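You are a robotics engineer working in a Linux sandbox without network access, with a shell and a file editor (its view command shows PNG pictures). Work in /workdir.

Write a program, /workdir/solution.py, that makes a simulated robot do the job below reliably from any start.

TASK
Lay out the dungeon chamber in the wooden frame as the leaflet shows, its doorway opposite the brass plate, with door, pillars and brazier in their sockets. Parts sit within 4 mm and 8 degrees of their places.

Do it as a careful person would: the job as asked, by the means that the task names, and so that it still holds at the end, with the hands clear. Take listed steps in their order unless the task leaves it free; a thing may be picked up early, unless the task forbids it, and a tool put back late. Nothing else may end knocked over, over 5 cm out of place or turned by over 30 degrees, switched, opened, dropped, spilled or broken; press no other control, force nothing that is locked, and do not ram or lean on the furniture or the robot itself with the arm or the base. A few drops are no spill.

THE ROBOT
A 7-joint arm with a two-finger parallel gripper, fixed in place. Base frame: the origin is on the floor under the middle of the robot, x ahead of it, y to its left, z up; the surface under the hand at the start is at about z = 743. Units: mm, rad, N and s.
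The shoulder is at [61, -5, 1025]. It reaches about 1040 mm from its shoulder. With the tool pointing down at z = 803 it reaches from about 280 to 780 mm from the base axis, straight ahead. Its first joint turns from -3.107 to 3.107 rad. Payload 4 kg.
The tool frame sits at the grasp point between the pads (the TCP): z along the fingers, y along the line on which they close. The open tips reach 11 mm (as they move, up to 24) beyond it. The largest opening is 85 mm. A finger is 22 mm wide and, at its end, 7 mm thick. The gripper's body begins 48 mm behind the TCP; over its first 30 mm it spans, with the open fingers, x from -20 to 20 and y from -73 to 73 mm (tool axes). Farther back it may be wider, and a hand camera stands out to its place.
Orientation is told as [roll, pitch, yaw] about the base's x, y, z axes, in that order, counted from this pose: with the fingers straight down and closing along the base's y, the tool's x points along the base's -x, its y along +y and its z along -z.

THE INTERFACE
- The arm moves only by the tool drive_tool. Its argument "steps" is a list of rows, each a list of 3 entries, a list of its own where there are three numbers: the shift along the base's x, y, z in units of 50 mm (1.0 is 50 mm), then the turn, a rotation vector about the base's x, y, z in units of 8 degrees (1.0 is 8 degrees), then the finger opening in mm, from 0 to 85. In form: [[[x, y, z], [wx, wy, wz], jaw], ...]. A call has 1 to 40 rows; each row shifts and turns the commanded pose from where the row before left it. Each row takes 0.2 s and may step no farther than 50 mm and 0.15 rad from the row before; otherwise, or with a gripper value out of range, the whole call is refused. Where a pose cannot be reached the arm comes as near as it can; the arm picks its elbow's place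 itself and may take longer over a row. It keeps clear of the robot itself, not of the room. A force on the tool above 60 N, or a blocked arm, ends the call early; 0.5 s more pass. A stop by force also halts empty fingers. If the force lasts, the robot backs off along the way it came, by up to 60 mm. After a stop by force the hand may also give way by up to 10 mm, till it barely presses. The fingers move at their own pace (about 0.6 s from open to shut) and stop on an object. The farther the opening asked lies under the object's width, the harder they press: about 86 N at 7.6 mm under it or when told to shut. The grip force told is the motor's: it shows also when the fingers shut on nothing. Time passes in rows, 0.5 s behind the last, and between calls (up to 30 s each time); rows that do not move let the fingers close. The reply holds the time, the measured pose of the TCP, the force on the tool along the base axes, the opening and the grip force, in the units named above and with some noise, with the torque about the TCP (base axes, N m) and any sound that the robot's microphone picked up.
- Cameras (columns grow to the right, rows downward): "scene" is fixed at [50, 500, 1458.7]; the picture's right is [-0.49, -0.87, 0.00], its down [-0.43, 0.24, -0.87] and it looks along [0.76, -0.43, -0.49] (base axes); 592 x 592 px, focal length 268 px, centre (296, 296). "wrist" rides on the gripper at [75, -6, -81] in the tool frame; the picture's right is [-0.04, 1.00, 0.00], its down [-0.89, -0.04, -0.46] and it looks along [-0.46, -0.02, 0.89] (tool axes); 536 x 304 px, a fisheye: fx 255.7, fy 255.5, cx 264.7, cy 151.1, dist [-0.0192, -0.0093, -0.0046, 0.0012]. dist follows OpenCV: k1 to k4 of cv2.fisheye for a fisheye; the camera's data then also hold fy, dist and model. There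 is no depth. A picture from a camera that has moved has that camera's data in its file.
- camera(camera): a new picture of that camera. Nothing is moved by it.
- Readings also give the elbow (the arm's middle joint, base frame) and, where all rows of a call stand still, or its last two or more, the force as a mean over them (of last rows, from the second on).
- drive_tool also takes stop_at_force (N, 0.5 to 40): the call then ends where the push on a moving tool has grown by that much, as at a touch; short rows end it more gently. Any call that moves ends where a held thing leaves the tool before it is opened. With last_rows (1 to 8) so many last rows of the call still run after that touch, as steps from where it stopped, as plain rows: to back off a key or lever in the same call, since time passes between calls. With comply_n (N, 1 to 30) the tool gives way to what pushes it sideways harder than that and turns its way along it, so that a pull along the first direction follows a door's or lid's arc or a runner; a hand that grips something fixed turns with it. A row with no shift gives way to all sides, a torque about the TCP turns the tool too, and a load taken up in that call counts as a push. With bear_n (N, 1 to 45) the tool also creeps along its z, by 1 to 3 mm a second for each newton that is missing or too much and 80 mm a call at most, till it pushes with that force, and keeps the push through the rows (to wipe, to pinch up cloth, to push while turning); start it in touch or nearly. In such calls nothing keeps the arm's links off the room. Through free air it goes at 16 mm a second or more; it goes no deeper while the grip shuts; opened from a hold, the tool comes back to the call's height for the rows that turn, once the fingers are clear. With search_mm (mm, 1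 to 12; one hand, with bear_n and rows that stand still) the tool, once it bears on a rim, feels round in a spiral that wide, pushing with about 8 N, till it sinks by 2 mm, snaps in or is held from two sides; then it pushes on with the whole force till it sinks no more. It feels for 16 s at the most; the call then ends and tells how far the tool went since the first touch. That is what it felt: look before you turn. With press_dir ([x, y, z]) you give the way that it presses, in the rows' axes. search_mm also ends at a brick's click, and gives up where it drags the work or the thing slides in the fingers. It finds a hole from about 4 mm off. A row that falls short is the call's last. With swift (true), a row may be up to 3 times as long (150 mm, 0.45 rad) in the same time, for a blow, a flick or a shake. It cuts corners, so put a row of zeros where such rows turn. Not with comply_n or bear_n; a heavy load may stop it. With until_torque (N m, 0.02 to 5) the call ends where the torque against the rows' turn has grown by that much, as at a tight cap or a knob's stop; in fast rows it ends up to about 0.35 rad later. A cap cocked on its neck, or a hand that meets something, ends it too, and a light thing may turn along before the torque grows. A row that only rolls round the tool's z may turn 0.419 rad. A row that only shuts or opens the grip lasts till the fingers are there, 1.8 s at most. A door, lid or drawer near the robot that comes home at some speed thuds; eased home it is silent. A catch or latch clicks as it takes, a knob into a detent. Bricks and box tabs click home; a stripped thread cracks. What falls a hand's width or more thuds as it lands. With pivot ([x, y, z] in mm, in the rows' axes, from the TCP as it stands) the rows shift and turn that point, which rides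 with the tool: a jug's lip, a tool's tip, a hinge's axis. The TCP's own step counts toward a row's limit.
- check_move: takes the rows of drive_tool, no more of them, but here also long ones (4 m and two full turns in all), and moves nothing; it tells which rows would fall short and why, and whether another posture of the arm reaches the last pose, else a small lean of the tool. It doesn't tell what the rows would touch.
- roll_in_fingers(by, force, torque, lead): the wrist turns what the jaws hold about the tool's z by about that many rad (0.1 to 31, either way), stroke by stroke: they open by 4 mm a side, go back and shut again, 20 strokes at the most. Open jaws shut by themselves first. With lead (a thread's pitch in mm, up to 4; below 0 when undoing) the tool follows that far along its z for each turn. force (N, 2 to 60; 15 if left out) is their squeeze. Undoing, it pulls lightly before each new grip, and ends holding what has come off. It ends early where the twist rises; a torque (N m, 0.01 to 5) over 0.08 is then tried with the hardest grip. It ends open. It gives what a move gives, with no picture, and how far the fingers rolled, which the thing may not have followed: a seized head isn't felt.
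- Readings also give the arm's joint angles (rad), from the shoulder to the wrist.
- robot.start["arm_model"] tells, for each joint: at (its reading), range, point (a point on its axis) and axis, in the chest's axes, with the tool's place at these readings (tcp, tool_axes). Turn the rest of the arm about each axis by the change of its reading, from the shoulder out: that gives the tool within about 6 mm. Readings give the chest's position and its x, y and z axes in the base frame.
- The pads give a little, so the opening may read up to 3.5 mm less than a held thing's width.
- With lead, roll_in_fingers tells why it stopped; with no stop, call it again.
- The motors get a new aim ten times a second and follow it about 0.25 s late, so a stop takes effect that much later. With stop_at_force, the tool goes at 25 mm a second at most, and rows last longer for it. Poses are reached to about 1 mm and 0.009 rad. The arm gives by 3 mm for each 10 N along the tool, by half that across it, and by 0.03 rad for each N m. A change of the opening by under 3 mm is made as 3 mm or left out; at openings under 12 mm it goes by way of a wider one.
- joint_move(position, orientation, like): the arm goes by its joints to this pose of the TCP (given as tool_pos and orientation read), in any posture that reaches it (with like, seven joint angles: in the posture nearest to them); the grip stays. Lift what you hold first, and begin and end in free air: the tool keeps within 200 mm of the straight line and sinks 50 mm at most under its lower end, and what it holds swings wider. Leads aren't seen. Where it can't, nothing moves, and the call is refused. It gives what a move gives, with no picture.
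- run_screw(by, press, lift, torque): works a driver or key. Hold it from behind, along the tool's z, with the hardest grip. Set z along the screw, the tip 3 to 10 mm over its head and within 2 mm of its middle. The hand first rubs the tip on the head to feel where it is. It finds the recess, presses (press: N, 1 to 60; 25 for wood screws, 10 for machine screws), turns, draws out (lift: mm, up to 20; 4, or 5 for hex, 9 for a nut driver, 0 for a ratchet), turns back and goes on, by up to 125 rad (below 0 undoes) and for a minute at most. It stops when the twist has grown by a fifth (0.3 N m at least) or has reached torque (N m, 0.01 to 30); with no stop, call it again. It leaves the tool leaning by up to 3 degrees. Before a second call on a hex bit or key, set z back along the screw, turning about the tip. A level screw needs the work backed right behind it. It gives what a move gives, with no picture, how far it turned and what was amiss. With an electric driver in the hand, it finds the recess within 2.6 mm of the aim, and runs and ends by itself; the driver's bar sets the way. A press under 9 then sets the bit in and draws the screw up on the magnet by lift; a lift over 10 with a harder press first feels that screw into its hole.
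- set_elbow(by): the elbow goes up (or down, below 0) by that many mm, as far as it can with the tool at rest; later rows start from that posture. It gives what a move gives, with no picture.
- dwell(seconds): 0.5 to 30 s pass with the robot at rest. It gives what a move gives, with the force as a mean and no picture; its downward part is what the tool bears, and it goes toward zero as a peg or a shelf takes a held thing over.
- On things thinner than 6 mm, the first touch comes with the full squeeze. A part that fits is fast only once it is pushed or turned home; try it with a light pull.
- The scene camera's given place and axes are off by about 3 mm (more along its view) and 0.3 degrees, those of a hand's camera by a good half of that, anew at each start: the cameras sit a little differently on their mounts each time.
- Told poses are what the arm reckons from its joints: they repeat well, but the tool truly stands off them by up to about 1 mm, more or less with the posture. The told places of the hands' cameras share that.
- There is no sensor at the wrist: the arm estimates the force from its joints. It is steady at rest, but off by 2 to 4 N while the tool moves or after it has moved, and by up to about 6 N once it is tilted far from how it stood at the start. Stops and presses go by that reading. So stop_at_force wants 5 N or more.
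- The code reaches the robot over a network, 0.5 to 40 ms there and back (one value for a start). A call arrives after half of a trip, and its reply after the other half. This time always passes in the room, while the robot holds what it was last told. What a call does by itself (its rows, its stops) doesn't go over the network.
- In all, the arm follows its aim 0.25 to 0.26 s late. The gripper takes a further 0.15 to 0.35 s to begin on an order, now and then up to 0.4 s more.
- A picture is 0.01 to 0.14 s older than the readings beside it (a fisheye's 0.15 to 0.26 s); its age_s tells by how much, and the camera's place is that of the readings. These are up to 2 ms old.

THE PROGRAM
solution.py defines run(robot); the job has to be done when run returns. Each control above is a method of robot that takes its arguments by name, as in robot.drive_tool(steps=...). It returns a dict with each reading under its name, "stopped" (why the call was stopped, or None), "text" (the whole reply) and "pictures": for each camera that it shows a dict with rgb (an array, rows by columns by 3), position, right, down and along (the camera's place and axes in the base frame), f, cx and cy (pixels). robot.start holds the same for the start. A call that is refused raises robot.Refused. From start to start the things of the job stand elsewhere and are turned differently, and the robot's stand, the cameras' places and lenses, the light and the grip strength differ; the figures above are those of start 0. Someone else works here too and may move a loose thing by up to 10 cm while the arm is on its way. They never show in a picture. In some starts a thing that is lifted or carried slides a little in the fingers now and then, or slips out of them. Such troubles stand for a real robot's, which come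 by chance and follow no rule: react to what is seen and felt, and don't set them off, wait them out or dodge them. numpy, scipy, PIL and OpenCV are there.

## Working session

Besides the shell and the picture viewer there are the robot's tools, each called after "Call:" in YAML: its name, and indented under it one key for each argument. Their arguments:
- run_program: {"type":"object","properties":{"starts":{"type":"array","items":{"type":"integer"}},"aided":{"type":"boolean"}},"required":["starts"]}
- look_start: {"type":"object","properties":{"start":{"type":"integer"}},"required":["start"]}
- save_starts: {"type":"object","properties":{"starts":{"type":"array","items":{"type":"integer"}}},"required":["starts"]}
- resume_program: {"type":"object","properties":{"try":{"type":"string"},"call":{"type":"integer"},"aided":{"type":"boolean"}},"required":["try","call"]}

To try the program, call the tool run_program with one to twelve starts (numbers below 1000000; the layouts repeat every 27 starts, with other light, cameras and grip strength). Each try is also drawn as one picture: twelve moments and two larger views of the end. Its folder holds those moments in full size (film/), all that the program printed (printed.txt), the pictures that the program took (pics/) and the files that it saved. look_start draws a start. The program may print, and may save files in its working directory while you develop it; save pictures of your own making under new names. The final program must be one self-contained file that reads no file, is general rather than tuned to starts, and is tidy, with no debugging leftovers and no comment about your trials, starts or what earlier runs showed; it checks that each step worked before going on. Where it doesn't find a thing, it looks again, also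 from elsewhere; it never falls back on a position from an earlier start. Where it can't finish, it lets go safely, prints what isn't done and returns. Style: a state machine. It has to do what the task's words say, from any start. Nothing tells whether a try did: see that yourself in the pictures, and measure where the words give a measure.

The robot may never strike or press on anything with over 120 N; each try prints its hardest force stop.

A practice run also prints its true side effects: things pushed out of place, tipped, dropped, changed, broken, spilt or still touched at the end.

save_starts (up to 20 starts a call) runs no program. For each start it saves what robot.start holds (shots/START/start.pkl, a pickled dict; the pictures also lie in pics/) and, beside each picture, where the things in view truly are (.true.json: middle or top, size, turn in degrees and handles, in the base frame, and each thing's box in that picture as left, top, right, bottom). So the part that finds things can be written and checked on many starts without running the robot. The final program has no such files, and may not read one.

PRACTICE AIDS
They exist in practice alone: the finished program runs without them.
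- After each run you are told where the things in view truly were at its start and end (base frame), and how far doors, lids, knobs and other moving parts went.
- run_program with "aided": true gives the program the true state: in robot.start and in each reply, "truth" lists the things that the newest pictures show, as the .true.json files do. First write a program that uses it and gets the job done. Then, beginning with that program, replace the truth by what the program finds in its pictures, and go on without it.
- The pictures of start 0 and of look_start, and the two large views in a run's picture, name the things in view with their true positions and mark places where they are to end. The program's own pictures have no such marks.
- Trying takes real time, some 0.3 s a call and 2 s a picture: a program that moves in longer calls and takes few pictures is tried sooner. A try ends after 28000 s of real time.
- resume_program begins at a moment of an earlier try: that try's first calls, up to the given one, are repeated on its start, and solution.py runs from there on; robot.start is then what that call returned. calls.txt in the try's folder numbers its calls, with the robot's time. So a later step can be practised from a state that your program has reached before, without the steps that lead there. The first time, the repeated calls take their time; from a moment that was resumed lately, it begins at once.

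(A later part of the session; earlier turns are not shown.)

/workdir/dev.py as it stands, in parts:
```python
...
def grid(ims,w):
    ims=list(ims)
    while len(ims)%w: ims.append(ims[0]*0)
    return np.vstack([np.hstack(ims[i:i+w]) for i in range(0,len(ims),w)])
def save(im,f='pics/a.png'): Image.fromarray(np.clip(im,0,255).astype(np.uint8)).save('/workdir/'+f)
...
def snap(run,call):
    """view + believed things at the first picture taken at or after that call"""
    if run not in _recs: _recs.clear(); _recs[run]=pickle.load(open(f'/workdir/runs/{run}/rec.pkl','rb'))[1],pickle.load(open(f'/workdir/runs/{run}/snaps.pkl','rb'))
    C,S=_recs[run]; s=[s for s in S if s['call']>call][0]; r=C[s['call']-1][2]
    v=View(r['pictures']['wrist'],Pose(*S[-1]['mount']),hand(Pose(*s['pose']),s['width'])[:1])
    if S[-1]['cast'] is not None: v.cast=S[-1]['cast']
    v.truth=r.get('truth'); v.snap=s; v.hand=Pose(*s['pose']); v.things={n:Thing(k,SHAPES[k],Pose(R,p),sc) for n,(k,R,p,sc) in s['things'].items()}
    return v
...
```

```bash
cd /workdir && cat src/e_arm.py src/f_grasps.py
```

```text
# ---------------------------------------------------------------- the arm

TOOL_DOWN = np.diag([-1.0, 1.0, -1.0])
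CAMERA_OUTWARD = np.diag([1.0, -1.0, -1.0])
LOWEST_JOINTS = np.array([-2.0, 0.1, -1.0, 0.2, -1.6, 0.25, -2.9])
HIGHEST_JOINTS = np.array([2.0, 2.1, 1.0, 2.45, 1.6, 2.0, 2.9])


def hand_axes(heading, lean=0.0):
    """Tool axes with the camera on the side of the heading; with a lean above 0 the fingers point that way too."""
    return turn_z(heading) @ turn_y(-lean) @ CAMERA_OUTWARD


def heading_and_tilt(axes):
    """Splits tool axes into a turn about the vertical and a tilt that follows it."""
    R = axes @ CAMERA_OUTWARD
    heading = np.arctan2(R[1, 0] - R[0, 1], R[0, 0] + R[1, 1])
    return heading, turn_vector(R @ turn_z(-heading))


class Arm:
    """Moves the tool and keeps the last readings."""

    def __init__(self, robot):
        self.robot = robot
        start = robot.start
        model = start["arm_model"]
        chest = Pose(np.array(start["chest axes"]).T, start["chest position"])
        joints = chest(model["point"])
        self.shoulder = np.r_[joints[0, :2], joints[1, 2]]
        self.upper_arm, self.forearm = norm(joints[3] - joints[1]), norm(joints[5] - joints[3])
        self.span = self.upper_arm + self.forearm - 12
        self.hand_length = norm(chest(model["tcp"]) - joints[5])
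        self.jaw = min(85.0, start["width"])
        self._note(start)
        self.aim = self.pose

    def _note(self, reply):
        self.pose = Pose(Rotation.from_euler("xyz", reply["orientation"]).as_matrix() @ TOOL_DOWN, reply["tool_pos"])
        self.joints = np.array(reply["joint angles"])
        self.width = reply["width"]
        self.force = np.array(reply["force"])
        self.stopped = bool(reply.get("stopped"))

    def wrist(self, pose):
        return pose.p - pose.R[:, 2] * self.hand_length - self.shoulder

    def bearing(self, pose):
        x, y, _ = self.wrist(pose)
        return np.arctan2(y, x)

    def posture(self, pose):
        """The joint angles for a pose within the arm's span, with the elbow up."""
        wrist, a, b = self.wrist(pose), self.upper_arm, self.forearm
        elbow = np.arccos(np.clip((wrist @ wrist - a * a - b * b) / (2 * a * b), -1, 1))
        shoulder = np.arctan2(norm(wrist[:2]), wrist[2]) - np.arctan2(b * np.sin(elbow), a + b * np.cos(elbow))
        R = (turn_z(self.bearing(pose)) @ turn_y(shoulder + elbow)).T @ pose.R
        return np.array([-self.bearing(pose), shoulder, 0, elbow, -np.arctan2(R[1, 2], R[0, 2]),
                         np.arccos(np.clip(R[2, 2], -1, 1)), np.arctan2(R[2, 1], R[2, 0])])

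    def reaches(self, pose):
        if norm(self.wrist(pose)) > self.span:
            return False
        joints = self.posture(pose)
        return bool(np.all((LOWEST_JOINTS < joints) & (joints < HIGHEST_JOINTS)))

    def eased(self, pose):
        """The pose, with the hand leaning outward as far as the arm's length requires."""
        for _ in range(10):
            wrist = self.wrist(pose)
            if norm(wrist) <= self.span:
                break
            lean = (norm(wrist) - self.span + 1) / self.hand_length
            pose = pose.turned(lean * unit(np.cross(wrist, UP)), pose.p)
        return pose

    def _wound_heading(self, pose, joints):
        """The pose's heading, counted on through as much of a turn as the joints have made."""
        roughly = self.bearing(pose) + joints[6] + joints[4] * np.cos(joints[5])
        return roughly + wrap(heading_and_tilt(pose.R)[0] - roughly)

    def line(self, goal):
        """Poses on the straight way to the goal, turning the way that the last joint allows."""
        tilt, goal_tilt = heading_and_tilt(self.pose.R)[1], heading_and_tilt(goal.R)[1]
        heading = self._wound_heading(self.pose, self.joints)
        swing = self._wound_heading(goal, self.posture(goal)) - heading
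        if abs(wrap(swing)) < 0.2 and norm(goal.p[:2] - self.pose.p[:2]) < 60:
            swing = wrap(swing)
        count = int(max(norm(goal.p - self.pose.p) / 40, (abs(swing) + norm(goal_tilt - tilt)) / 0.13)) + 1
        return [Pose(turn(tilt + (goal_tilt - tilt) * t) @ hand_axes(heading + swing * t),
                     self.pose.p + (goal.p - self.pose.p) * t) for t in np.arange(1, count + 1) / count]

    def follow(self, poses, pace=45.0, **options):
        """Drives through the poses, making up for what the last move missed; tells whether the last one was reached."""
        poses = [self.eased(pose) for pose in poses]
        rows = []
        for a, b in zip([self.aim] + poses, poses + poses[-1:]):
            shift, swing = b.p - a.p, turn_vector(b.R @ a.R.T)
            count = int(max(norm(shift) / pace, norm(swing) / 0.145)) + 1
            rows += count * [[(shift / count / 50).tolist(), (np.degrees(swing) / count / 8).tolist(), self.jaw]]
        for first in range(0, len(rows), 40):
            reply = self.robot.drive_tool(steps=rows[first:first + 40], **options)
            self._note(reply)
            if self.stopped or "out of reach" in reply["text"]:
                self.aim = self.pose
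                return False
        self.aim = poses[-1]
        if norm(self.pose.p - self.aim.p) > 2 and unit(self.pose.p - self.aim.p) @ self.force > 7:
            self.stopped = True
            return False
        too_small_to_mend = norm(turn_vector(self.aim.R @ self.pose.R.T)) < 0.007
        self.aim = Pose(self.aim.R if too_small_to_mend else self.pose.R, self.pose.p)
        return True

    def move(self, goal, **options):
        return self.follow(self.line(goal), **options)

    def back_off(self):
        self.move(self.pose.shifted(-40 * self.pose.R[:, 2]), pace=12)

    def set_jaw(self, opening):
        self.jaw = float(np.clip(opening, 0, 85))
        self._note(self.robot.drive_tool(steps=3 * [[[0, 0, 0], [0, 0, 0], self.jaw]]))


# ---------------------------------------------------------------- taking hold

# A place where a part can be pinched: its middle, the line on which the fingers close, the width there, how far the
# tips should go past it, and a cost. What costs ROUGH or more only serves to fetch a part nearer or to stand it up.
Grip = namedtuple("Grip", "point closing width depth cost")
# One way to use a grip; the hold is the hand's pose in the part's axes.
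Grasp = namedtuple("Grasp", "hold width opening cost")
ROUGH = 10
X, Y, Z = np.eye(3)
ALL_ROUND = [turn_z(k * np.pi / 4) @ X for k in range(4)]


def banner_grips(m):
    return [Grip((-19 * m, 5, 34), X, 9.8, 20, 0), Grip((5 * m, 43.4, 34), Y, 10.6, 20, 2),
            Grip((-19 * m, -35, 34), X, 9.8, 20, ROUGH), Grip((0, -38, 4.5), X, 2 * SHORT, 12, ROUGH + 4),
            Grip((0, 38, 4.5), X, 2 * SHORT, 12, ROUGH + 4)]


def slab_grips(*places):
    return [Grip((x, 0, 4.5), Y, 2 * SHORT, 12, ROUGH + 4) for x in places]


GRIPS = {
    "red": banner_grips(1),
    "blue": banner_grips(-1),
    "doorway": [Grip((34, 19, 34), Y, 9.8, 20, 0), Grip((36.6, 19, 34), X, 24.4, 18, ROUGH),
                Grip((-34, 19, 34), Y, 9.8, 20, 0), Grip((-36.6, 19, 34), X, 24.4, 18, ROUGH),
                Grip((0, -14, 4.5), Z, PAVING, 12, ROUGH), *slab_grips(0)],
    "dais": [Grip((0, 0, 22), Y, 29.8, 8, 0), Grip((0, 0, 22), X, 43.8, 8, 1), *slab_grips(38, -38),
             *[Grip((40 * m, 14 * n, 4.5), Z, PAVING, 12, ROUGH) for m in (1, -1) for n in (1, -1)]],
    "well": [Grip((-44, 0, 34), X, 9.8, 20, 0), Grip((6, 0, 22), Y, 34, 10.5, 2), *slab_grips(38, -38)],
    "stair": [Grip((20, 0, 28), Y, 32, 15, 0), Grip((33, 0, 35), X, 31.6, 3, ROUGH), *slab_grips(38, -38),
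              *[Grip((-34, 14 * n, 4.5), Z, PAVING, 12, ROUGH) for n in (1, -1)]],
    "door": [Grip((0, 0, 44), Y, 9.7, 20, 0), Grip((0, 0, 28), X, 44, 16, ROUGH), Grip((0, 0, 29), Z, 58.2, 8, ROUGH + 8)],
    "pillar": [*[Grip((0, 0, z), line, 17.7, 19, cost) for line in (X, Y) for z, cost in ((51.8, 0), (5, ROUGH + 4))],
               *[Grip((0, 0, 29), line, 14.7, 10, ROUGH + 4) for line in ALL_ROUND], Grip((0, 0, 28), Z, 56, 8, ROUGH + 8)],
    "brazier": [*[Grip((0, 0, 27), line, 22.9, 17, k % 2) for k, line in enumerate(ALL_ROUND)],
                *[Grip((0, 0, 6), line, 18, 8, ROUGH + 4) for line in (X, Y)]]}


def hand(pose, opening):
    return [Thing("fingers", fingers(round(opening)), pose, 1.0), Thing("hand", HAND_BACK, pose, 1.0)]


def clearance(things, others):
    """About how near (mm) any of the things comes to any of the others."""
    gaps = [first.distance(second.to_room(second.shape.points)).min()
            for a, b in itertools.product(things, others) if norm(a.middle - b.middle) < a.radius + b.radius + 20
            for first, second in ((a, b), (b, a))]
    return min(gaps, default=20.0)


def lowest(things):
    return min(thing.to_room(thing.shape.corners)[:, 2].min() for thing in things)


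def grasps(part):
    """Ways to take a part as it lies, the best first."""
    found, down = [], -part.pose.R[2]
    for grip, side in itertools.product(GRIPS[part.kind], (1, -1)):
        closing, width = side * grip.closing, grip.width * part.scale
        if abs(closing @ down) > 0.8:
            continue
        across = unit(np.cross(closing, down))
        upright = np.stack([across, closing, np.cross(across, closing)], 1)
        depths = np.linspace(2, grip.depth * part.scale, 5)
        for lean in np.arange(-7, 8) * 0.13:
            R = upright @ turn_y(lean)
            for depth, aside, room in itertools.product(depths, (0, 5, -5, 8, -8), (14, 7)):
                hold = Pose(R, part.scale * np.array(grip.point) + R @ [aside, 0, depth - tip_reach(width)])
                cost = 22 * abs(lean) + 10 * (closing @ down) ** 2 + 8 * (1 - depth / depths[-1]) + abs(aside) + 14 - room
                found.append(Grasp(hold, width, width + room, round(grip.cost + cost, 2)))
    return sorted(found, key=lambda grasp: grasp.cost)


class Planner:
    """Chooses grasps that the arm reaches and that leave the hand clear of everything else."""

    def __init__(self, arm, table, obstacles, seats, spots):
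        self.arm, self.table, self.obstacles, self.seats, self.spots = arm, table, obstacles, seats, spots
        self.reaches, self.has_room = (functools.lru_cache(maxsize=None)(test) for test in (self._reaches, self._has_room))

    def _reaches(self, part, grasp):
        pose = part.pose @ grasp.hold
        return self.arm.reaches(pose.shifted(50 * UP)) and self.arm.reaches(pose)

    def _has_room(self, part, grasp):
        tips, back = hand(part.pose @ grasp.hold, grasp.opening)
        return (lowest([tips]) > self.table + 2 and lowest([back]) > self.table + 12
                and clearance([tips, back], [part]) > 1.5
                and clearance([tips], self.obstacles) > 1.5 and clearance([back], self.obstacles) > 12)

    def suits(self, grasp, part, there, most_lean):
        return (there.pose.R[2] @ grasp.hold.R[:, 2] < -np.cos(most_lean)
                and self.reaches(part, grasp) and self._reaches(there, grasp)
                and self.has_room(part, grasp) and self._has_room(there, grasp))

    def direct(self, part):
        """A grasp with which the part can go straight into one of the seats, and that seat's number; or None."""
        def twist(option):
            return sum(self.arm.posture(pose @ option[0].hold)[6] ** 2 for pose in (part.pose, self.seats[option[1]]))
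        for _, equals in itertools.groupby(grasps(part), key=lambda grasp: grasp.cost):
            options = [(grasp, seat) for grasp in equals if grasp.cost < ROUGH for seat in range(len(self.seats))]
            for grasp, seat in sorted(options, key=twist):
                if self.suits(grasp, part, part.at(self.seats[seat]), 0.45):
                    return grasp, seat
        return None

    def stopover(self, part, least_gain=-0.8):
        """A grasp and a pose on the table, nearer or more upright, from which the part can go on; or None."""
        ways = grasps(part)
        rests = [rest for rest in resting_poses(part.kind) if rest.tilt <= max(part.pose.tilt - least_gain, 0)]
        for rest, spot, eighths in itertools.product(rests, self.spots, (0, 1, -1, 2, -2, 3, -3, 4)):
            there = part.at(Pose(turn_z(part.pose.yaw + eighths * np.pi / 4), spot) @ Pose(rest.R, rest.p * part.scale))
            grasp = next((grasp for grasp in ways if self.suits(grasp, part, there, 0.95)), None)
            if grasp and (self.stopover(there, 0.3) if rest.tilt else self.direct(there)):
                return grasp, there.pose
        return None
```

```bash
cd /workdir && cat src/g_scene.py; cat devtail.py mk.sh ed.py
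```

```text
# ---------------------------------------------------------------- the leaflet's steps

# seat: the part's place in its host's axes. Tiles go close to the rim, which leaves room for the next ones.
# way_in: how far beside its seat the part is lowered.
Step = namedtuple("Step", "kind host seat way_in")
STEPS = {
    "red banner tile": Step("red", "frame", (-75.8, 25.8, 0), (2.5, -2.5, 0)),
    "blue banner tile": Step("blue", "frame", (75.8, 25.8, 0), (-2.5, -2.5, 0)),
    "doorway tile": Step("doorway", "frame", (0, 50.8, 0), (0, -2.5, 0)),
    "dais tile": Step("dais", "frame", (0, 1.1, 0), (0, -2.5, 0)),
    "well tile": Step("well", "frame", (-50.8, -49.9, 0), (2.5, 0, 0)),
    "stair tile": Step("stair", "frame", (49.9, -49.9, 0), (0, 0, 0)),
    "door": Step("door", "doorway tile", (0, 14, SOCKET_FLOOR), (0, 0, 0)),
    "left pillar": Step("pillar", "red banner tile", (12.5, -12.5, SOCKET_FLOOR), (0, 0, 0)),
    "right pillar": Step("pillar", "blue banner tile", (-12.5, -12.5, SOCKET_FLOOR), (0, 0, 0)),
    "brazier": Step("brazier", "dais tile", (0, 0, DAIS_SOCKET_FLOOR), (0, 0, 0))}


# ---------------------------------------------------------------- what is known of the table

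TABLE_GUESS = 743.0
TABLE_AREA = np.array([330, -520]), np.array([900, 640])

# Levels of agreement.
GLIMPSED, SEEN, WELL_SEEN = 0.32, 0.45, 0.6

# How freely a thing may shift and turn in a fit.
SLIDES = [10, 10, 0.5, 0.003, 0.003, 0.3]
SITS = [1.5, 1.5, 0.2, 0.002, 0.002, 0.02]
TUMBLES = [6, 6, 2, 0.15, 0.15, 0.2]
IN_FINGERS = [2, 0.3, 0.6, 0.01, 0.08, 0.06]


def corner_shift(thing, pose):
    return norm(thing.at(pose).to_room(thing.shape.corners) - thing.to_room(thing.shape.corners)).max()


def likest(thing, pose):
    """Of the poses that look the same as the given one, that nearest to the thing's own."""
    return min((pose @ Pose(R) for R in yaws(0, 2 * np.pi, SYMMETRY[thing.kind])), key=lambda p: corner_shift(thing, p))


def apart(thing, pose):
    """How far (mm) the thing's corners would have to move for it to look as in that pose."""
    return corner_shift(thing, likest(thing, pose))


def refit_in_hand(part, view, tool):
    """The agreement and the fit of a held part, after trying each way in which it may have slid in the fingers."""
    slides = [(lambda pose, mm: pose.shifted(-mm * UP), (3, 6, 9, 12, 16, 20, -4)),
              (lambda pose, rad: pose.turned(rad * tool.R[:, 1], tool.p), (0.1, -0.1, 0.2, -0.2, 0.35, -0.35)),
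              (lambda pose, mm: pose.shifted(mm * tool.R[:, 0]), (4, -4, 8, -8))]
    if part.kind in ("brazier", "well"):
        slides.append((lambda pose, rad: pose.turned(rad * pose.R[:, 2], tool.p), (0.12, -0.12, 0.3, -0.3, 0.6, -0.6)))
    for _ in range(3):
        before = part
        for slide, amounts in slides:
            guesses = [part.at(slide(part.pose, amount)) for amount in (0,) + amounts]
            score, part = best_fit(guesses, [view], [], IN_FINGERS, tool)
        if apart(before, part.pose) < 2:
            break
    return score, part


class Scene:
    """The things as they were last seen, by name. What is lost or in the hand has no entry."""

    def __init__(self, arm):
        self.arm = arm
        self.camera = arm.pose.inverse() @ View(arm.robot.start["pictures"]["wrist"]).told
        self.mount, self.cast = Pose(), None
        self.table, self.scale = TABLE_GUESS, 1.0
        self.things, self.seated = {}, []
        self.held = None

    def others(self, *names):
        return [thing for name, thing in self.things.items() if name not in names]

    def load(self, pose):
        """What the hand holds, as it would stand with the hand at this pose."""
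        return [self.held.at(pose @ self.held.pose)] if self.held else []

    def look(self):
        """Takes a picture, and sees in it how a held part sits in the fingers."""
        pose = self.arm.pose
        picture = self.arm.robot.camera(camera="wrist")["pictures"]["wrist"]
        view = View(picture, self.mount, hand(pose, self.arm.width)[:1])
        if self.cast is not None:
            view.cast = self.cast
        for part in self.load(pose):
            score, part = refit_in_hand(part, view, pose)
            if score >= GLIMPSED:
                self.held = part.at(pose.inverse() @ part.pose)
        view.block(self.load(pose))
        return view

    def viewpoint(self, point, heading, distance):
        """The hand's pose from which the camera sees the point clear of the fingers."""
        R = hand_axes(heading)
        return Pose(R, point - R @ self.camera([0, -0.12 * distance, distance]))

    def adopt_frame(self, frame, mount, close_views, other_views):
        """Takes the table's height, the kit's size, the camera's seat and its white balance from the frame."""
        self.things["frame"], self.mount, self.scale = frame, mount, frame.scale
        self.table = frame.pose.p[2] - FRAME_BOARD * frame.scale
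        mat = frame.to_room(lattice((-60, -40), (60, 40), 20, 0))
        colours = [view.colours(view.project(mat))[in_sight(view, mat, [])] for view in close_views]
        grey = np.log(np.median(np.vstack(colours), 0) + 8)
        self.cast = grey - grey.mean()
        for view in close_views + other_views:
            view.seat(mount)
            view.cast = self.cast

    def seats(self, name):
        """The poses in which the part counts as in place."""
        step = STEPS[name]
        host = self.things[step.host]
        return [Pose(turn_z(host.pose.yaw) @ R, host.to_room(step.seat)) for R in yaws(0, 2 * np.pi, SYMMETRY[step.kind])]

    def accept(self, name):
        """Counts the part as seated if it was last seen in its place; tells whether it was."""
        part, seat = self.things[name], self.seats(name)[0]
        level = part.at(Pose(turn_z(part.pose.yaw), np.r_[part.pose.p[:2], seat.p[2]]))
        if part.pose.tilt > 0.06 or abs(part.pose.p[2] - seat.p[2]) > 2.6 or apart(level, seat) > 2.8:
            return False
        self.things[name] = level
        self.seated.append(name)
        return True

    def put(self, name, thing):
        """Notes a thing's new place, and that of whatever sits in it."""
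        for guest in self.seated:
            if STEPS[guest].host == name:
                motion = thing.pose @ self.things[name].pose.inverse()
                self.put(guest, self.things[guest].at(motion @ self.things[guest].pose))
        self.things[name] = thing

    def track(self, name, views, freedom):
        """Refits a thing near where it was; tells whether the pictures show it there."""
        score, thing = best_fit([self.things[name]], views, self.others(name), freedom)
        if score >= GLIMPSED:
            self.put(name, thing)
        return score >= GLIMPSED

    def track_frame(self, views, reach):
        """Refits the frame together with all that sits in it, if need be searching so far round it."""
        frame, loose = self.things["frame"], self.others("frame", *self.seated)
        members = [self.things[name] for name in ["frame"] + self.seated]
        shape = Assembly([(m.shape, Pose(frame.pose.R.T @ m.pose.R, frame.to_own(m.pose.p))) for m in members])
        level = Pose(turn_z(frame.pose.yaw), np.r_[frame.pose.p[:2], self.table + FRAME_BOARD * self.scale])
        expected = Thing("chamber", shape, level, self.scale)
        score, chamber = best_fit([expected], views, loose, SLIDES)
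        if score < WELL_SEEN:
            middles = lattice(expected.middle - reach, expected.middle + reach, 30, expected.middle[2])
            turns = yaws(level.yaw - 0.8, level.yaw + 0.8, 40)
            guesses = likeliest(Search(views, loose, 1.5).candidates(expected, middles, turns, 3), 4)
            score, chamber = best_fit([chamber] + guesses, views, loose, SLIDES)
        if score >= SEEN:
            self.put("frame", frame.at(chamber.pose))
        return score >= SEEN

    def find(self, name, views, area, enough, fallen=False):
        """Searches an area for a loose part, first where it was last seen; tells whether it was found."""
        kind = STEPS[name].kind
        last = [self.things.pop(name)] if name in self.things else []
        freedom = TUMBLES if fallen else SLIDES
        best = best_fit(last, views, self.others(), freedom)
        for guesses in self._guesses(Thing(kind, SHAPES[kind], Pose(), self.scale), views, area, fallen):
            for guess in guesses:
                score, part = best_fit([guess], views, self.others(), freedom)
                if score > best[0] + 0.02 and self._has_room_for(part, 3):
                    best = score, part
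            if best[0] >= WELL_SEEN:
                break
        if best[0] >= enough:
            self.things[name] = best[1].at(likest(last[0], best[1].pose)) if last else best[1]
        return best[0] >= enough

    def _has_room_for(self, part, doubt):
        return lowest([part]) > self.table - doubt and clearance([part], self.others()) > -doubt

    def _guesses(self, part, views, area, fallen):
        """Batches of likely poses: on the table, lying in the frame, and propped up on something."""
        def scan(search, rests, floors, area):
            for rest in rests:
                middle = part.at(Pose(rest.R, rest.p * part.scale)).middle[2]
                symmetry = 1 if rest.tilt else SYMMETRY[part.kind]
                turns = yaws(0, 2 * np.pi / symmetry, 48 // symmetry, rest.R)
                middles = [m for z in floors for m in sorted(lattice(*area, 25, z + middle), key=search.busy)[-130:]]
                guesses = likeliest(search.candidates(part, middles, turns, 2.5), 30)
                yield from itertools.islice((guess for guess in guesses if self._has_room_for(guess, 6)), 6)

        rests = resting_poses(part.kind)
        yield scan(Search(views, self.others()), rests if fallen else rests[:1], [self.table], area)
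        if fallen:
            search = Search(views, self.others("frame", *self.seated), 1.5)
            frame = self.things["frame"]
            corners = frame.to_room(frame.shape.corners)[:, :2]
            area = np.maximum(area[0], corners.min(0) - 20), np.minimum(area[1], corners.max(0) + 20)
            yield scan(search, rests, frame.pose.p[2] + np.array([0, PAVING, 25]), area)
            tips = [turn(0.3 * turn_z(k * np.pi / 2) @ X) for k in range(4)]
            propped = [Pose(tip @ rest.R, rest.p) for rest in rests[:2] for tip in tips]
            yield scan(search, propped, frame.pose.p[2] + np.array([4, 16, 28]), area)


# ======== DEV ONLY
import pickle, time as _time, traceback
np.set_printoptions(precision=1, suppress=True, linewidth=220)
_L = []
def _log(*a):
    _L.append(' '.join(str(x) for x in a))
class _Rec:
    def __init__(s, r):
        s.r = r; s.start = r.start; s.Refused = r.Refused; s.calls = []; s.truth = r.start.get('truth'); s.clock = 0
    def __getattr__(s, n):
        def call(**k):
            x = getattr(s.r, n)(**k); s.calls.append((n, k, x)); s.clock = x.get('clock', s.clock)
            if n == 'camera': s.truth = x.get('truth')
            if x.get('stopped') and 'as much as was asked' not in str(x['stopped']) or 'out of reach' in x.get('text', ''): _log('   !! stop', len(s.calls), x['stopped'], 'OUT OF REACH' * ('out of reach' in x['text']))
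            return x
        return call
_KIND = {'terrain': 'frame', 'arched': 'door', 'stone': 'pillar'}
def _kind(t): w = t['name'].split()[0]; return _KIND.get(w, w)
def _err(rec, th):
    T = [t for t in rec.truth or [] if _kind(t) == th.kind]
    if not T: return ''
    sh = th.shape; mid = th.to_room([0, 0, (sh.high[2] + (-FRAME_BOARD if th.kind == 'frame' else 0)) / 2])
    t = min(T, key=lambda t: norm(mid - t['centre'])); n = SYMMETRY.get(th.kind, 1)
    return 'err %s yaw %.1f tilt %.0f/%s' % (mid - t['centre'], np.degrees(wrap((th.pose.yaw - np.radians(t['yaw'])) * n) / n), np.degrees(th.pose.tilt), t['tilt'])
_agreement = agreement; _q = []
def agreement(*a, **k):
    q = _agreement(*a, **k); _q.append(q or 0); return q
def _wrap(cls, name, after):
    f = getattr(cls, name)
    @functools.wraps(f)
    def g(self, *a, **k):
        ctx = after(self, *a, **k); next(ctx); r = f(self, *a, **k)
        try: ctx.send(r)
        except StopIteration: pass
        return r
    setattr(cls, name, g)
def _track(s, name, *a, **k):
    b = s.things.get(name); _q.clear(); r = yield; t = s.things.get(name)
    d = '' if b is None or t is None else 'd %s %s' % (s.arm.pose.R.T @ (t.pose.p - b.pose.p), np.degrees(s.arm.pose.R.T @ turn_vector(t.pose.R @ b.pose.R.T)))
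    _log('     see', name, r, 'q%.2f' % max(_q + [0]), d, _err(s.arm.robot, t) if t else '')
def _follow(s, poses, *a, **k):
    r = yield
    if 'stop_at_force' in k or not r: _log('     move', k.get('stop_at_force', ''), r, 'stopped' * s.stopped, 'off', s.pose.p - poses[-1].p, 'F', s.force)
def _jaw(s, o):
    yield
    if abs(s.width - o) > .7: _log('     jaw %.1f -> %.1f' % (o, s.width), s.robot.calls[-1][2]['grip_force'])
_wrap(Scene, 'track', _track); _wrap(Scene, 'find', _track); _wrap(Arm, 'follow', _follow); _wrap(Arm, 'set_jaw', _jaw)
def _state(name):
    def f(s):
        _log('%s [%s] call %d t %.0f cpu %.0f' % (name.upper(), s.name, len(s.robot.calls), s.robot.clock, _time.process_time())); s.count[name] += 1
        yield
        if name == 'plan' and s.grasp and s.name in s.scene.things:
            _log('     cost %.1f width %.1f' % (s.grasp.cost, s.grasp.width), 'hold', s.grasp.hold.p, 'stopover', s.stopover and s.stopover.p, 'q', s.arm.posture(s.part.pose @ s.grasp.hold), 'tilt %.0f' % np.degrees(s.part.pose.tilt))
        if name == 'find_parts':
            T = s.robot.start.get('truth'); L = s.scene.things.get('leaflet'); _log('     scale %.3f' % s.scene.scale, T and '%.3f' % (T[0]['size'][0] / 232.8 / s.scene.scale), 'mount', s.scene.mount.p, 1000 * turn_vector(s.scene.mount.R), 'leaflet', L and L.middle, L and '%.0f' % np.degrees(L.pose.yaw))
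        if name == 'insert' and s.scene.held: _log('     height %.1f' % s.height(), 'joints', s.arm.joints)
    return f
_names = [n for n, f in vars(Job).items() if callable(f)]
for _n in _names[_names.index('survey'):]: _wrap(Job, _n, _state(_n))
def run(robot):
    rec = _Rec(robot); job = Job(rec); job.count = Counter()
    try: job.run()
    except Exception: _log(traceback.format_exc()); print(traceback.format_exc()[-600:])
    finally:
        print({k: v for k, v in job.count.items() if k in ('approach', 'search', 'search_table', 'search_frame', 'lost', 'jammed') or k == 'survey' and v > 1}, 'cpu %.0f' % _time.process_time()); open('trace.txt', 'w').write('\n'.join(_L) + '\n')
        if not getattr(type(robot), 'replay', False): pickle.dump((rec.start, rec.calls), open('rec.pkl', 'wb')); pickle.dump(_snaps, open('snaps.pkl', 'wb'))
    return job
_snaps = []
def _tf(s, *a, **k):
    g = _track(s, 'frame'); next(g); r = yield
    try: g.send(r)
    except StopIteration: pass
_wrap(Scene, 'track_frame', _tf)
def _look(s):
    b = s.held; _q.clear(); v = yield
    if b: _log('     held q%.2f/%.2f' % (_q[0], max(_q)), 'd', s.held.pose(b.pose.inverse().p), np.degrees(turn_vector(s.held.pose.R @ b.pose.R.T)), _err(s.arm.robot, s.load(s.arm.pose)[0]))
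    _snaps.append(dict(call=len(s.arm.robot.calls), pose=(s.arm.pose.R, s.arm.pose.p), width=s.arm.width, mount=(s.mount.R, s.mount.p), cast=s.cast, table=s.table, scale=s.scale, seated=list(s.seated),
                       things={n: (t.kind, t.pose.R.copy(), t.pose.p.copy(), t.scale) for n, t in s.things.items()}))
_wrap(Scene, 'look', _look)
#!/bin/sh
cd /workdir; if [ "$1" = final ]; then cat src/*.py > solution.py; else cat src/*.py devtail.py $1 > solution.py; fi; python3 -c "import ast;ast.parse(open('solution.py').read())"
def sub(f,*pairs):
    p='/workdir/src/'+f if '/' not in f else f; s=open(p).read()
    for a,b in zip(pairs[::2],pairs[1::2]):
        assert s.count(a)==1,(f,s.count(a),a); s=s.replace(a,b)
    open(p,'w').write(s)
def between(f,a,b,new):
    p='/workdir/src/'+f; s=open(p).read(); assert s.count(a)==1,(f,s.count(a),a); i=s.index(a); j=s.index(b,i+1) if b else len(s)
    open(p,'w').write(s[:i]+new+s[j:])
```

```bash
cd /workdir && cat dev.py replay.py; ls runs | tail -30; ls runs/014_start6
```

```text
import glob,pickle,json,sys,time
from PIL import Image
for f in sorted(glob.glob('/workdir/src/*.py')): exec(compile(open(f).read(),f,'exec'))
KIND={'terrain':'frame','arched':'door','stone':'pillar'}
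def kind_of(t): w=t['name'].split()[0]; return KIND.get(w,w)
def true_things(truth,s=None):
    if s is None: s=[t for t in truth if kind_of(t)=='frame'][0]['size'][0]/232
    return [Thing(kind_of(t),SHAPES[kind_of(t)],Pose(turn_z(np.radians(t['yaw'])),t['centre'][:2]+[t['foot_top_z'][0]+FRAME_BOARD*s*(kind_of(t)=='frame')]),s) for t in truth if kind_of(t)!='leaflet']
def grid(ims,w):
    ims=list(ims)
    while len(ims)%w: ims.append(ims[0]*0)
    return np.vstack([np.hstack(ims[i:i+w]) for i in range(0,len(ims),w)])
def save(im,f='pics/a.png'): Image.fromarray(np.clip(im,0,255).astype(np.uint8)).save('/workdir/'+f)
def overlay(v,things,centre=None,half=None,n=390,others=()):
    if centre is None: centre=things[0].middle
    if half is None: half=things[0].radius*1.1
    c=v.project(centre); k=n/(2*half*v.focal[0]/norm(centre-v.pose.p))
    U=np.stack(np.meshgrid(np.arange(n),np.arange(n)),-1); im=v.colours(c+(U-n/2)/k).clip(0,255).astype(np.uint8).copy()
    for t in things:
        m=EdgeMatch(v,t,[o for o in list(things)+list(others) if o is not t],2)
        for p,a,l,o,w in zip(m.pixels,m.across,m.length,m.offset,m.weight):
            d=a[::-1]*[1,-1]*l*.2
            cv2.line(im,tuple((((p-d-c)*k+n/2)*16).astype(int)),tuple((((p+d-c)*k+n/2)*16).astype(int)),(0,255,0) if abs(o)<.8 and w>0.01 else (255,0,255),1,cv2.LINE_AA,4)
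    return im
def load_log(run):
    L=pickle.load(open(f'/workdir/runs/{run}/log.pkl','rb')); V=[]
    for l in L:
        v=View(l['pic'],in_the_way=[Thing('fingers',fingers(round(l['w'])),Pose(*l['pose']),1)] if l['tag']!='scene' else []); v.tag=l['tag']; v.log=l; V.append(v)
    return V
RUNS=['007_start%d'%s for s in (0,1,3,5,6,34,35,9,38,10)]
_recs={}
def snap(run,call):
    """view + believed things at the first picture taken at or after that call"""
    if run not in _recs: _recs.clear(); _recs[run]=pickle.load(open(f'/workdir/runs/{run}/rec.pkl','rb'))[1],pickle.load(open(f'/workdir/runs/{run}/snaps.pkl','rb'))
    C,S=_recs[run]; s=[s for s in S if s['call']>call][0]; r=C[s['call']-1][2]
    v=View(r['pictures']['wrist'],Pose(*S[-1]['mount']),hand(Pose(*s['pose']),s['width'])[:1])
    if S[-1]['cast'] is not None: v.cast=S[-1]['cast']
    v.truth=r.get('truth'); v.snap=s; v.hand=Pose(*s['pose']); v.things={n:Thing(k,SHAPES[k],Pose(R,p),sc) for n,(k,R,p,sc) in s['things'].items()}
    return v
import re
def calls(run,pat): return [(int(re.search(r'call (\d+)',l).group(1)),re.search(r'\[(.*?)\]',l).group(1)) for l in open(f'/workdir/runs/{run}/trace.txt') if re.match(pat,l)]
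def runs(*ns): return [p.split('/')[-2] for n in ns for p in sorted(glob.glob('/workdir/runs/%03d_start*/snaps.pkl'%n))]
"""replay a recorded run offline with the current code: R=replay('011_start0', upto)"""
from dev import *
exec(compile(open('/workdir/devtail.py').read(),'devtail','exec'))
class End(BaseException): pass
class Fake:
    replay=True
    class Refused(Exception): pass
    def __init__(s,run,upto): s.start,s.calls=pickle.load(open(f'/workdir/runs/{run}/rec.pkl','rb')); s.i=0; s.upto=upto or len(s.calls)
    def __getattr__(s,n):
        def call(**k):
            if s.i>=s.upto or s.calls[s.i][0]!=n: print('replay ends at',s.i,n); raise End()
            s.i+=1; return s.calls[s.i-1][2]
        return call
def replay(run,upto=None):
    rec=_Rec(Fake(run,upto)); job=Job(rec); job.count=Counter()
    try: job.run()
    except End: pass
    return job
007_start31
007_start34
007_start35
007_start38
007_start5
007_start6
007_start9
009_start0
010_start0
011_start0
012_start0
012_start1
012_start2
012_start3
012_start4
012_start5
013_start0
013_start1
013_start2
013_start3
013_start4
013_start5
014_start0
014_start2
014_start3
014_start4
014_start6
014_start7
014_start8
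014_start9
calls.txt
film
film.png
pics
printed.txt
rec.pkl
snaps.pkl
solution.py
trace.txt
```

```bash
cd /workdir && grep -h "scale" runs/014_start*/trace.txt; grep -n "PLAN \[door\]" runs/014_start6/trace.txt | head -2; awk '/PLAN \[door\]/{f=1} f' runs/014_start6/trace.txt | head -75 | cut -c1-200
```

```text
     scale 0.933 0.999 mount [-0.  -2.1  1.6] [-0.4  1.1 -2.8] leaflet [931.  155.1 875.8] -96
     scale 0.934 1.002 mount [ 0.3 -0.4  3.2] [-1.3  4.2  1.7] leaflet [925.8 -76.9 859.8] -90
     scale 0.991 1.001 mount [ 1.  -1.2  4.3] [-1.9 -3.5 -0.6] leaflet [ 936.7 -138.5  879. ] -90
     scale 1.005 1.001 mount [-0.2 -0.5  2.6] [2.6 1.1 1.3] leaflet [ 910.  -156.9  877.7] -82
     scale 1.056 1.005 mount [1.7 0.3 2.1] [ 2.8  2.4 -0.1] leaflet [952.8  26.4 869.2] -97
     scale 1.050 1.006 mount [-0.5 -1.8  2.7] [-2.8 -0.4 -1.7] leaflet [984.9 104.8 865. ] -79
     scale 1.045 1.003 mount [0.5 0.4 1.1] [-2.  -2.3  1.9] leaflet [931.8  34.4 866.6] -93
     scale 0.936 1.000 mount [-1.3 -2.1  2.4] [-0.6  2.2  0.8] leaflet [975.3  42.6 865.6] -90
173:PLAN [door] call 136 t 262 cpu 46
195:PLAN [door] call 153 t 291 cpu 47
PLAN [door] call 136 t 262 cpu 46
     cost 18.6 width 46.5 hold [ 0.   1.8 33.8] stopover [520.  340.  741.5] q [-0.5  1.3  0.   0.6  0.   0.9 -0.1] tilt 0
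APPROACH [door] call 136 t 262 cpu 46
     see door True q0.58 d [-0.3 -0.7 -0.2] [ 0.2  0.  -0.4] err [-1.  -0.4  0.1] yaw -0.0 tilt 0/0
TAKE [door] call 139 t 268 cpu 46
     move 6.0 True  off [0.8 0.  0.5] F [ 0.   0.5 -1.6]
     see door True q0.76 d [ 0.3  0.3 -0.1] [-0.1  0.1  0.1] err [-0.7 -0.6  0.3] yaw -0.1 tilt 0/0
     jaw 39.5 -> 46.4 57.3
CARRY [door] call 142 t 274 cpu 47
AIM [door] call 144 t 278 cpu 47
     held q0.75/0.75 d [ 0.  -0.4  1. ] [-0.3  0.1  0. ] err [-1.  -1.3 -0.3] yaw 0.3 tilt 1/0
     move 6.0 True  off [-0.3  0.3 -0.8] F [-0.3  0.2 -0.3]
AIM [door] call 146 t 283 cpu 47
     held q0.75/0.75 d [-0.3 -0.1  0.2] [-0.1  0.1  0.3] err [-0.4 -0.9  0.1] yaw 0.0 tilt 1/0
INSERT [door] call 147 t 283 cpu 47
     move 6.0 True  off [ 0.9 -0.  -0.2] F [ 0.5 -0.1 -0.9]
     move 12.0 True  off [-0.9  0.3  0.3] F [ 0.4  0.3 -0.4]
     move 12.0 False stopped off [ 0.1 -0.  11. ] F [2.  2.8 0.8]
     height -1.0 joints [ 0.2  0.9 -0.5  1.7  0.3  0.3  0.5]
LET_GO [door] call 150 t 288 cpu 47
CHECK [door] call 152 t 291 cpu 47
     see door True q0.61 d [0.1 0.1 0.1] [ 0.1  0.1 -0.2] err [-0.9 -0.9  0.1] yaw -0.3 tilt 0/0
PLAN [door] call 153 t 291 cpu 47
     cost 0.0 width 10.2 hold [ 0.   0.  49.8] stopover None q [-0.6  0.9  0.   1.4 -0.   0.9 -1. ] tilt 0
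APPROACH [door] call 153 t 291 cpu 47
     see door True q0.50 d [-0.6 -1.4 -0. ] [0. 0. 1.] err [-1.   0.6  0.1] yaw -1.2 tilt 0/0
TAKE [door] call 157 t 298 cpu 47
     move 6.0 True  off [ 0.1 -0.2 -0.3] F [1.6 1.  0.7]
     see door True q0.71 d [0.3 0.4 0.2] [-0.  -0.  -1.4] err [-0.8  0.2 -0.1] yaw 0.1 tilt 0/0
     jaw 3.2 -> 10.8 57.4
CARRY [door] call 160 t 304 cpu 47
AIM [door] call 162 t 308 cpu 47
     held q0.74/0.75 d [-0.1  0.2 -0.2] [-0.1  1.8 -1.3] err [-0.5 -0.5  1.7] yaw 1.0 tilt 2/1
     see frame True q0.57 d [ 0.4 -0.  -0.6] [-0.2 -0.2 -0.1] err [-0.7 -0.2  1.4] yaw -0.3 tilt 0/0
     see doorway tile True q0.68 d [0.3 0.  0. ] [-0.  0.  0.] err [-0.7 -0.1  1.4] yaw -0.3 tilt 0/0
     move 6.0 True  off [-0.4  0.4 -0.6] F [-1.  -1.7  0.1]
AIM [door] call 164 t 314 cpu 50
     held q0.67/0.71 d [-0.8 -0.1 -0.4] [-0.1  2.1 -0. ] err [-0.7  0.3  2.4] yaw 0.8 tilt 2/2
     see frame True q0.63 d [-0.9 -0.3  0.1] [ 0.1 -0.1  0.1] err [-0.7  0.7  1.4] yaw -0.3 tilt 0/0
     see doorway tile True q0.68 d [ 0.1 -0.1 -0.1] [-0.   0.   0.2] err [-0.6  0.7  1.5] yaw -0.5 tilt 0/0
INSERT [door] call 165 t 314 cpu 50
     move 6.0 True  off [ 0.3 -0.5  0.2] F [ 0.4  1.3 -1.1]
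     move 12.0 True  off [-0.1 -0.   2.9] F [0.7 1.1 2.3]
     move 12.0 False stopped off [-0.2 -0.3 16.8] F [-0.4  1.1 -1.2]
     height 4.8 joints [ 0.2  1.   0.2  0.9 -0.3  1.2 -1.2]
JAMMED [door] call 168 t 319 cpu 50
AIM [door] call 169 t 320 cpu 50
     held q0.68/0.85 d [ 5.7 -0.3 -0.5] [ -0.5 -33.8  -0.5] err [-2.4  3.9  6.8] yaw 2.1 tilt 34/4
     see frame True q0.63 d [-0.2 -0.2  0.1] [ 0.1 -0.  -0.1] err [-0.6  1.   1.2] yaw -0.3 tilt 0/0
     see doorway tile True q0.65 d [ 0.1 -0.1 -0.1] [-0.   0.   0.1] err [-0.5  1.   1.5] yaw -0.6 tilt 0/0
     move 6.0 False stopped off [ 0.3  3.1 13. ] F [ 1.4 -0.6 -2.2]
JAMMED [door] call 171 t 322 cpu 51
AIM [door] call 172 t 323 cpu 51
     held q0.75/0.90 d [ 2.9  0.1 -2.7] [ 0.4 -7.4  1.5] err [-3.2  6.7  6.6] yaw 1.0 tilt 10/27
     see frame False q0.28 d [0. 0. 0.] [0. 0. 0.] err [-4.6  6.   1.2] yaw 1.7 tilt 0/0
SEARCH_FRAME [door] call 173 t 323 cpu 53
     held q0.70/0.82 d [-1.8  0.2 -3.8] [ 0.4 -1.1 -0.5] err [ 1.7  5.7 12.5] yaw 1.5 tilt 38/0
     held q0.72/0.84 d [-2.8 -0.2 -0.8] [-0.3 -6.  -0.2] err [-9.6 -1.5 13.9] yaw 2.0 tilt 44/0
     held q0.89/0.90 d [-0.2 -0.  -0.3] [-0.1  0.2  0.3] err [ 5.7 -8.3 13.8] yaw 0.8 tilt 44/0
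     see frame True q0.50 d [-6.7 -2.   0.4] [ 0.  -0.1  1.8] err [-1.8 -0.4  0.8] yaw -0.1 tilt 0/0
CARRY [door] call 180 t 338 cpu 65
AIM [door] call 181 t 357 cpu 65
     held q0.76/0.79 d [2.4 0.5 0.5] [ 0.3 -5.3  0.1] err [-5.8 14.7  5.1] yaw 0.8 tilt 5/45
     see frame True q0.52 d [-0.8  0.2  0.1] [ 0.1  0.  -0.1] err [-2.1 -0.   0.2] yaw 0.0 tilt 0/0
     see doorway tile False q0.18 d [0. 0. 0.] [0. 0. 0.] err [-1.4  0.5 -4.5] yaw -1.3 tilt 0/5
     move 6.0 False stopped off [-0.5 -0.6 34.6] F [ 0.1 -1.6 -0.8]
JAMMED [door] call 183 t 360 cpu 65
AIM [door] call 184 t 361 cpu 65
     held q0.80/0.83 d [-1.1  0.   0.1] [-0.2  1.1 -0.8] err [-6.1 14.9  3. ] yaw 0.1 tilt 1/50
     see frame True q0.55 d [ 0.4 -0.3 -0.2] [0.1 0.  0.1] err [-1.8 -0.1  0.6] yaw -0.0 tilt 0/0
     see doorway tile True q0.56 d [ 1.1 -1.   1.2] [-0.1 -0.   0.1] err [-0.6  0.2  1.1] yaw -0.4 tilt 0/0
     move 6.0 False stopped off [-1.4  1.2 28.6] F [ 0.   0.1 -0.1]
JAMMED [door] call 186 t 364 cpu 67
AIM [door] call 187 t 365 cpu 67
     held q0.75/0.77 d [ 3.3 -0.2  2. ] [ -0.3 -12.9  -0.7] err [-5.7 13.6  5.3] yaw 1.9 tilt 13/49
```

```bash
cd /workdir && cat > t1.py <<'E'
from dev import *
ims=[]
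for c in (157,162,164,169,172,181):
    v=snap('014_start6',c); ims.append(v.rgb)
save(grid(ims,2))
E
python3 t1.py; for s in 2 3 4 8; do echo == $s; grep -B9 -A0 "^JAMMED" runs/014_start$s/trace.txt | grep -E "held|height|JAMMED|stopped" | cut -c1-150; done
```

```text
== 2
     held q0.69/0.69 d [0.4 0.  0.1] [-0.1 -0.1 -1. ] err [-0.6  0.3 -0.4] yaw 2.0 tilt 0/1
     move 12.0 False stopped off [ 0.5 -0.4 15. ] F [-0.5 -2.5  0.9]
     height 3.0 joints [ 0.1  0.9  0.1  1.2 -0.1  1.   1.1]
JAMMED [left pillar] call 167 t 308 cpu 47
     held q0.67/0.67 d [-0.1 -0.1 -0. ] [ 0.  -0.2  0.9] err [-0.8  0.3 -0.3] yaw 1.0 tilt 0/1
     move 12.0 False stopped off [ 0.3 -0.4 15.7] F [-2.2 -3.2  1.4]
     height 3.7 joints [ 0.1  0.9  0.1  1.2 -0.1  1.   1.2]
JAMMED [left pillar] call 172 t 314 cpu 48
     held q0.64/0.64 d [-0.3 -0.1  0.3] [0.2 0.6 0.1] err [-0.1 -0.6 -0.2] yaw 0.7 tilt 1/1
     move 12.0 False stopped off [-0.2 -0.4 14.9] F [ 0.  -1.3  2.1]
     height 2.9 joints [ 0.1  0.9  0.1  1.2 -0.1  1.   1.1]
JAMMED [left pillar] call 177 t 320 cpu 48
     held q0.66/0.66 d [-0.2 -0.   0.2] [-0.1  0.  -0.1] err [-0.2 -0.6 -0.3] yaw 0.8 tilt 0/0
     move 12.0 False stopped off [ 0.7 -0.2 16.7] F [-0.2 -1.1  1.7]
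     height 4.7 joints [ 0.1  0.9  0.1  1.2 -0.1  1.1  1.1]
JAMMED [left pillar] call 182 t 326 cpu 48
     held q0.64/0.64 d [-0.2 -0.1  0.1] [-0.3 -0.   0.5] err [-0.9 -0.7 -1.1] yaw 0.9 tilt 0/0
     move 12.0 False stopped off [ 0.6  0.6 16. ] F [-1.6 -2.2  1.4]
     height 4.0 joints [ 0.1  0.9  0.1  1.1 -0.1  1.1  1.1]
JAMMED [left pillar] call 187 t 332 cpu 49
     held q0.69/0.69 d [ 0.3 -0.1  0.1] [-0.1 -0.1 -0.7] err [-0.1 -0.2 -0.3] yaw 1.2 tilt 0/0
     move 12.0 False stopped off [ 1.8 -0.2 16.6] F [-0.5 -2.6  1.8]
     height 4.6 joints [ 0.1  0.9  0.1  1.1 -0.1  1.1  1.1]
JAMMED [left pillar] call 192 t 338 cpu 49
     held q0.66/0.66 d [-0.8 -0.2  0. ] [-0.   0.3  0.7] err [-0.7 -0.4 -1.4] yaw 1.1 tilt 0/0
     move 12.0 False stopped off [ 0.5 -0.8 14.3] F [ 0.2 -1.9  1.6]
     height 2.3 joints [ 0.1  0.9  0.1  1.1 -0.1  1.1  1.1]
JAMMED [left pillar] call 197 t 344 cpu 50
== 3
     held q0.89/0.89 d [ 1.2 -0.1  0.3] [-0.1 -1.7 -0. ] err [0.4 1.6 3. ] yaw 1.5 tilt 2/2
     move 12.0 False stopped off [ 0.4  1.  14.6] F [-1.6  1.   2.2]
     height 2.6 joints [-0.7  1.  -0.6  1.4  0.1  0.9  1.6]
JAMMED [door] call 158 t 299 cpu 49
     held q0.72/0.86 d [ 2.2 -0.1  0.5] [ -0.2 -11.9   0.3] err [0.4 0.4 1.7] yaw 1.2 tilt 12/0
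     move 6.0 False stopped off [-0.5  0.7  2.1] F [-1.5 -0.3 -0.4]
     height 12.8 joints [-0.8  1.1 -0.7  1.4  0.   0.9  1.7]
JAMMED [door] call 161 t 302 cpu 50
     held q0.85/0.90 d [ 1.4  0.3 -0.3] [ -0.2 -12.7   0.2] err [ 0.3 -2.   1.3] yaw 0.3 tilt 16/7
     move 6.0 False stopped off [-0.5  1.4  8.8] F [-0.8 -0.3 -1.3]
     height 19.1 joints [-0.8  1.1 -0.8  1.4 -0.   0.9  1.7]
JAMMED [door] call 164 t 304 cpu 50
     held q0.83/0.86 d [-0.4 -0.2 -0.3] [-0.4  2.3 -0.8] err [ 0.6 -2.6  0.8] yaw 0.5 tilt 10/6
     move 6.0 False stopped off [-1.  -4.6  9.3] F [-2.  -1.  -0.3]
JAMMED [door] call 167 t 307 cpu 51
     held q0.87/0.90 d [ 0.5  0.4 -0. ] [-0.   0.1  0.1] err [ 1.4 -0.5  1.2] yaw 0.7 tilt 0/5
     move 12.0 False stopped off [ 0.6 -0.5  5.1] F [-0.7 -2.7  7.4]
     height 7.1 joints [-0.8  1.1 -0.8  1.3 -0.   1.   1.7]
JAMMED [door] call 173 t 313 cpu 51
     held q0.82/0.85 d [-0.3 -0.3 -0.5] [-0.4 -0.1  0.2] err [ 0.4 -0.6  1.4] yaw 0.4 tilt 0/5
     move 12.0 False stopped off [-0.5 -2.6  6. ] F [-3.  -2.2  0.9]
     height 8.1 joints [-0.8  1.1 -0.8  1.3 -0.   1.   1.7]
JAMMED [door] call 177 t 318 cpu 53
     held q0.84/0.87 d [ 0.  -0.1  0.1] [-0.   0.2  0. ] err [ 0.8 -0.5  0.6] yaw 0.7 tilt 0/4
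     move 12.0 False stopped off [ 0.3 -1.1 16.1] F [-0.6 -1.6  0.7]
     height 4.1 joints [-0.8  1.1 -0.8  1.3 -0.   1.   1.7]
JAMMED [door] call 182 t 324 cpu 53
     held q0.86/0.90 d [-0.1 -0.2 -0.5] [-0.3 -0.  -0.3] err [ 0.5 -1.2  0.8] yaw -0.1 tilt 0/5
     move 12.0 False stopped off [ 0.9  1.1 15.8] F [-0.1 -0.7  0.5]
     height 3.9 joints [-0.8  1.1 -0.8  1.3 -0.   1.   1.7]
JAMMED [door] call 187 t 331 cpu 54
     held q0.90/0.90 d [ 0.1 -0.1  0.6] [-0.1  3.2 -0.2] err [ 0.9  0.  -0.3] yaw -0.1 tilt 4/2
     move 12.0 False stopped off [ 0.2 -0.6 17.3] F [-0.5 -0.7  0. ]
     height 5.4 joints [-0.8  1.1 -0.7  1.3  0.   1.   1.7]
JAMMED [door] call 192 t 337 cpu 55
== 4
     held q0.75/0.75 d [-0.3 -0.1 -0.4] [-0.2 -0.4 -0.5] err [-0.8  0.7 -0. ] yaw 1.0 tilt 1/0
     move 12.0 False stopped off [ 0.2  0.7 16.9] F [-0.8  0.4 -1.1]
     height 4.9 joints [ 0.1  1.   0.4  1.  -0.3  1.2 -1.3]
JAMMED [door] call 150 t 286 cpu 46
     held q0.73/0.78 d [-0.9 -0.1 -4.3] [0.3 3.3 1.1] err [-0.2  0.4  4.2] yaw -0.2 tilt 4/1
     move 12.0 False stopped off [ 0.8 -0.1 17.2] F [0.5 0.7 0.9]
     height 5.2 joints [ 0.1  1.   0.3  1.  -0.3  1.2 -1.2]
JAMMED [door] call 155 t 292 cpu 47
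== 8
     held q0.73/0.74 d [0.1 0.2 0.2] [-0.5 -0.2 -2.1] err [-0.4  0.6 -0.5] yaw 0.1 tilt 1/0
     move 12.0 False stopped off [-0.  -0.1 15.2] F [-1.2  0.3  0.2]
     height 3.2 joints [ 0.3  0.9  0.5  1.3 -0.5  1.1 -1.1]
JAMMED [right pillar] call 184 t 326 cpu 48
```

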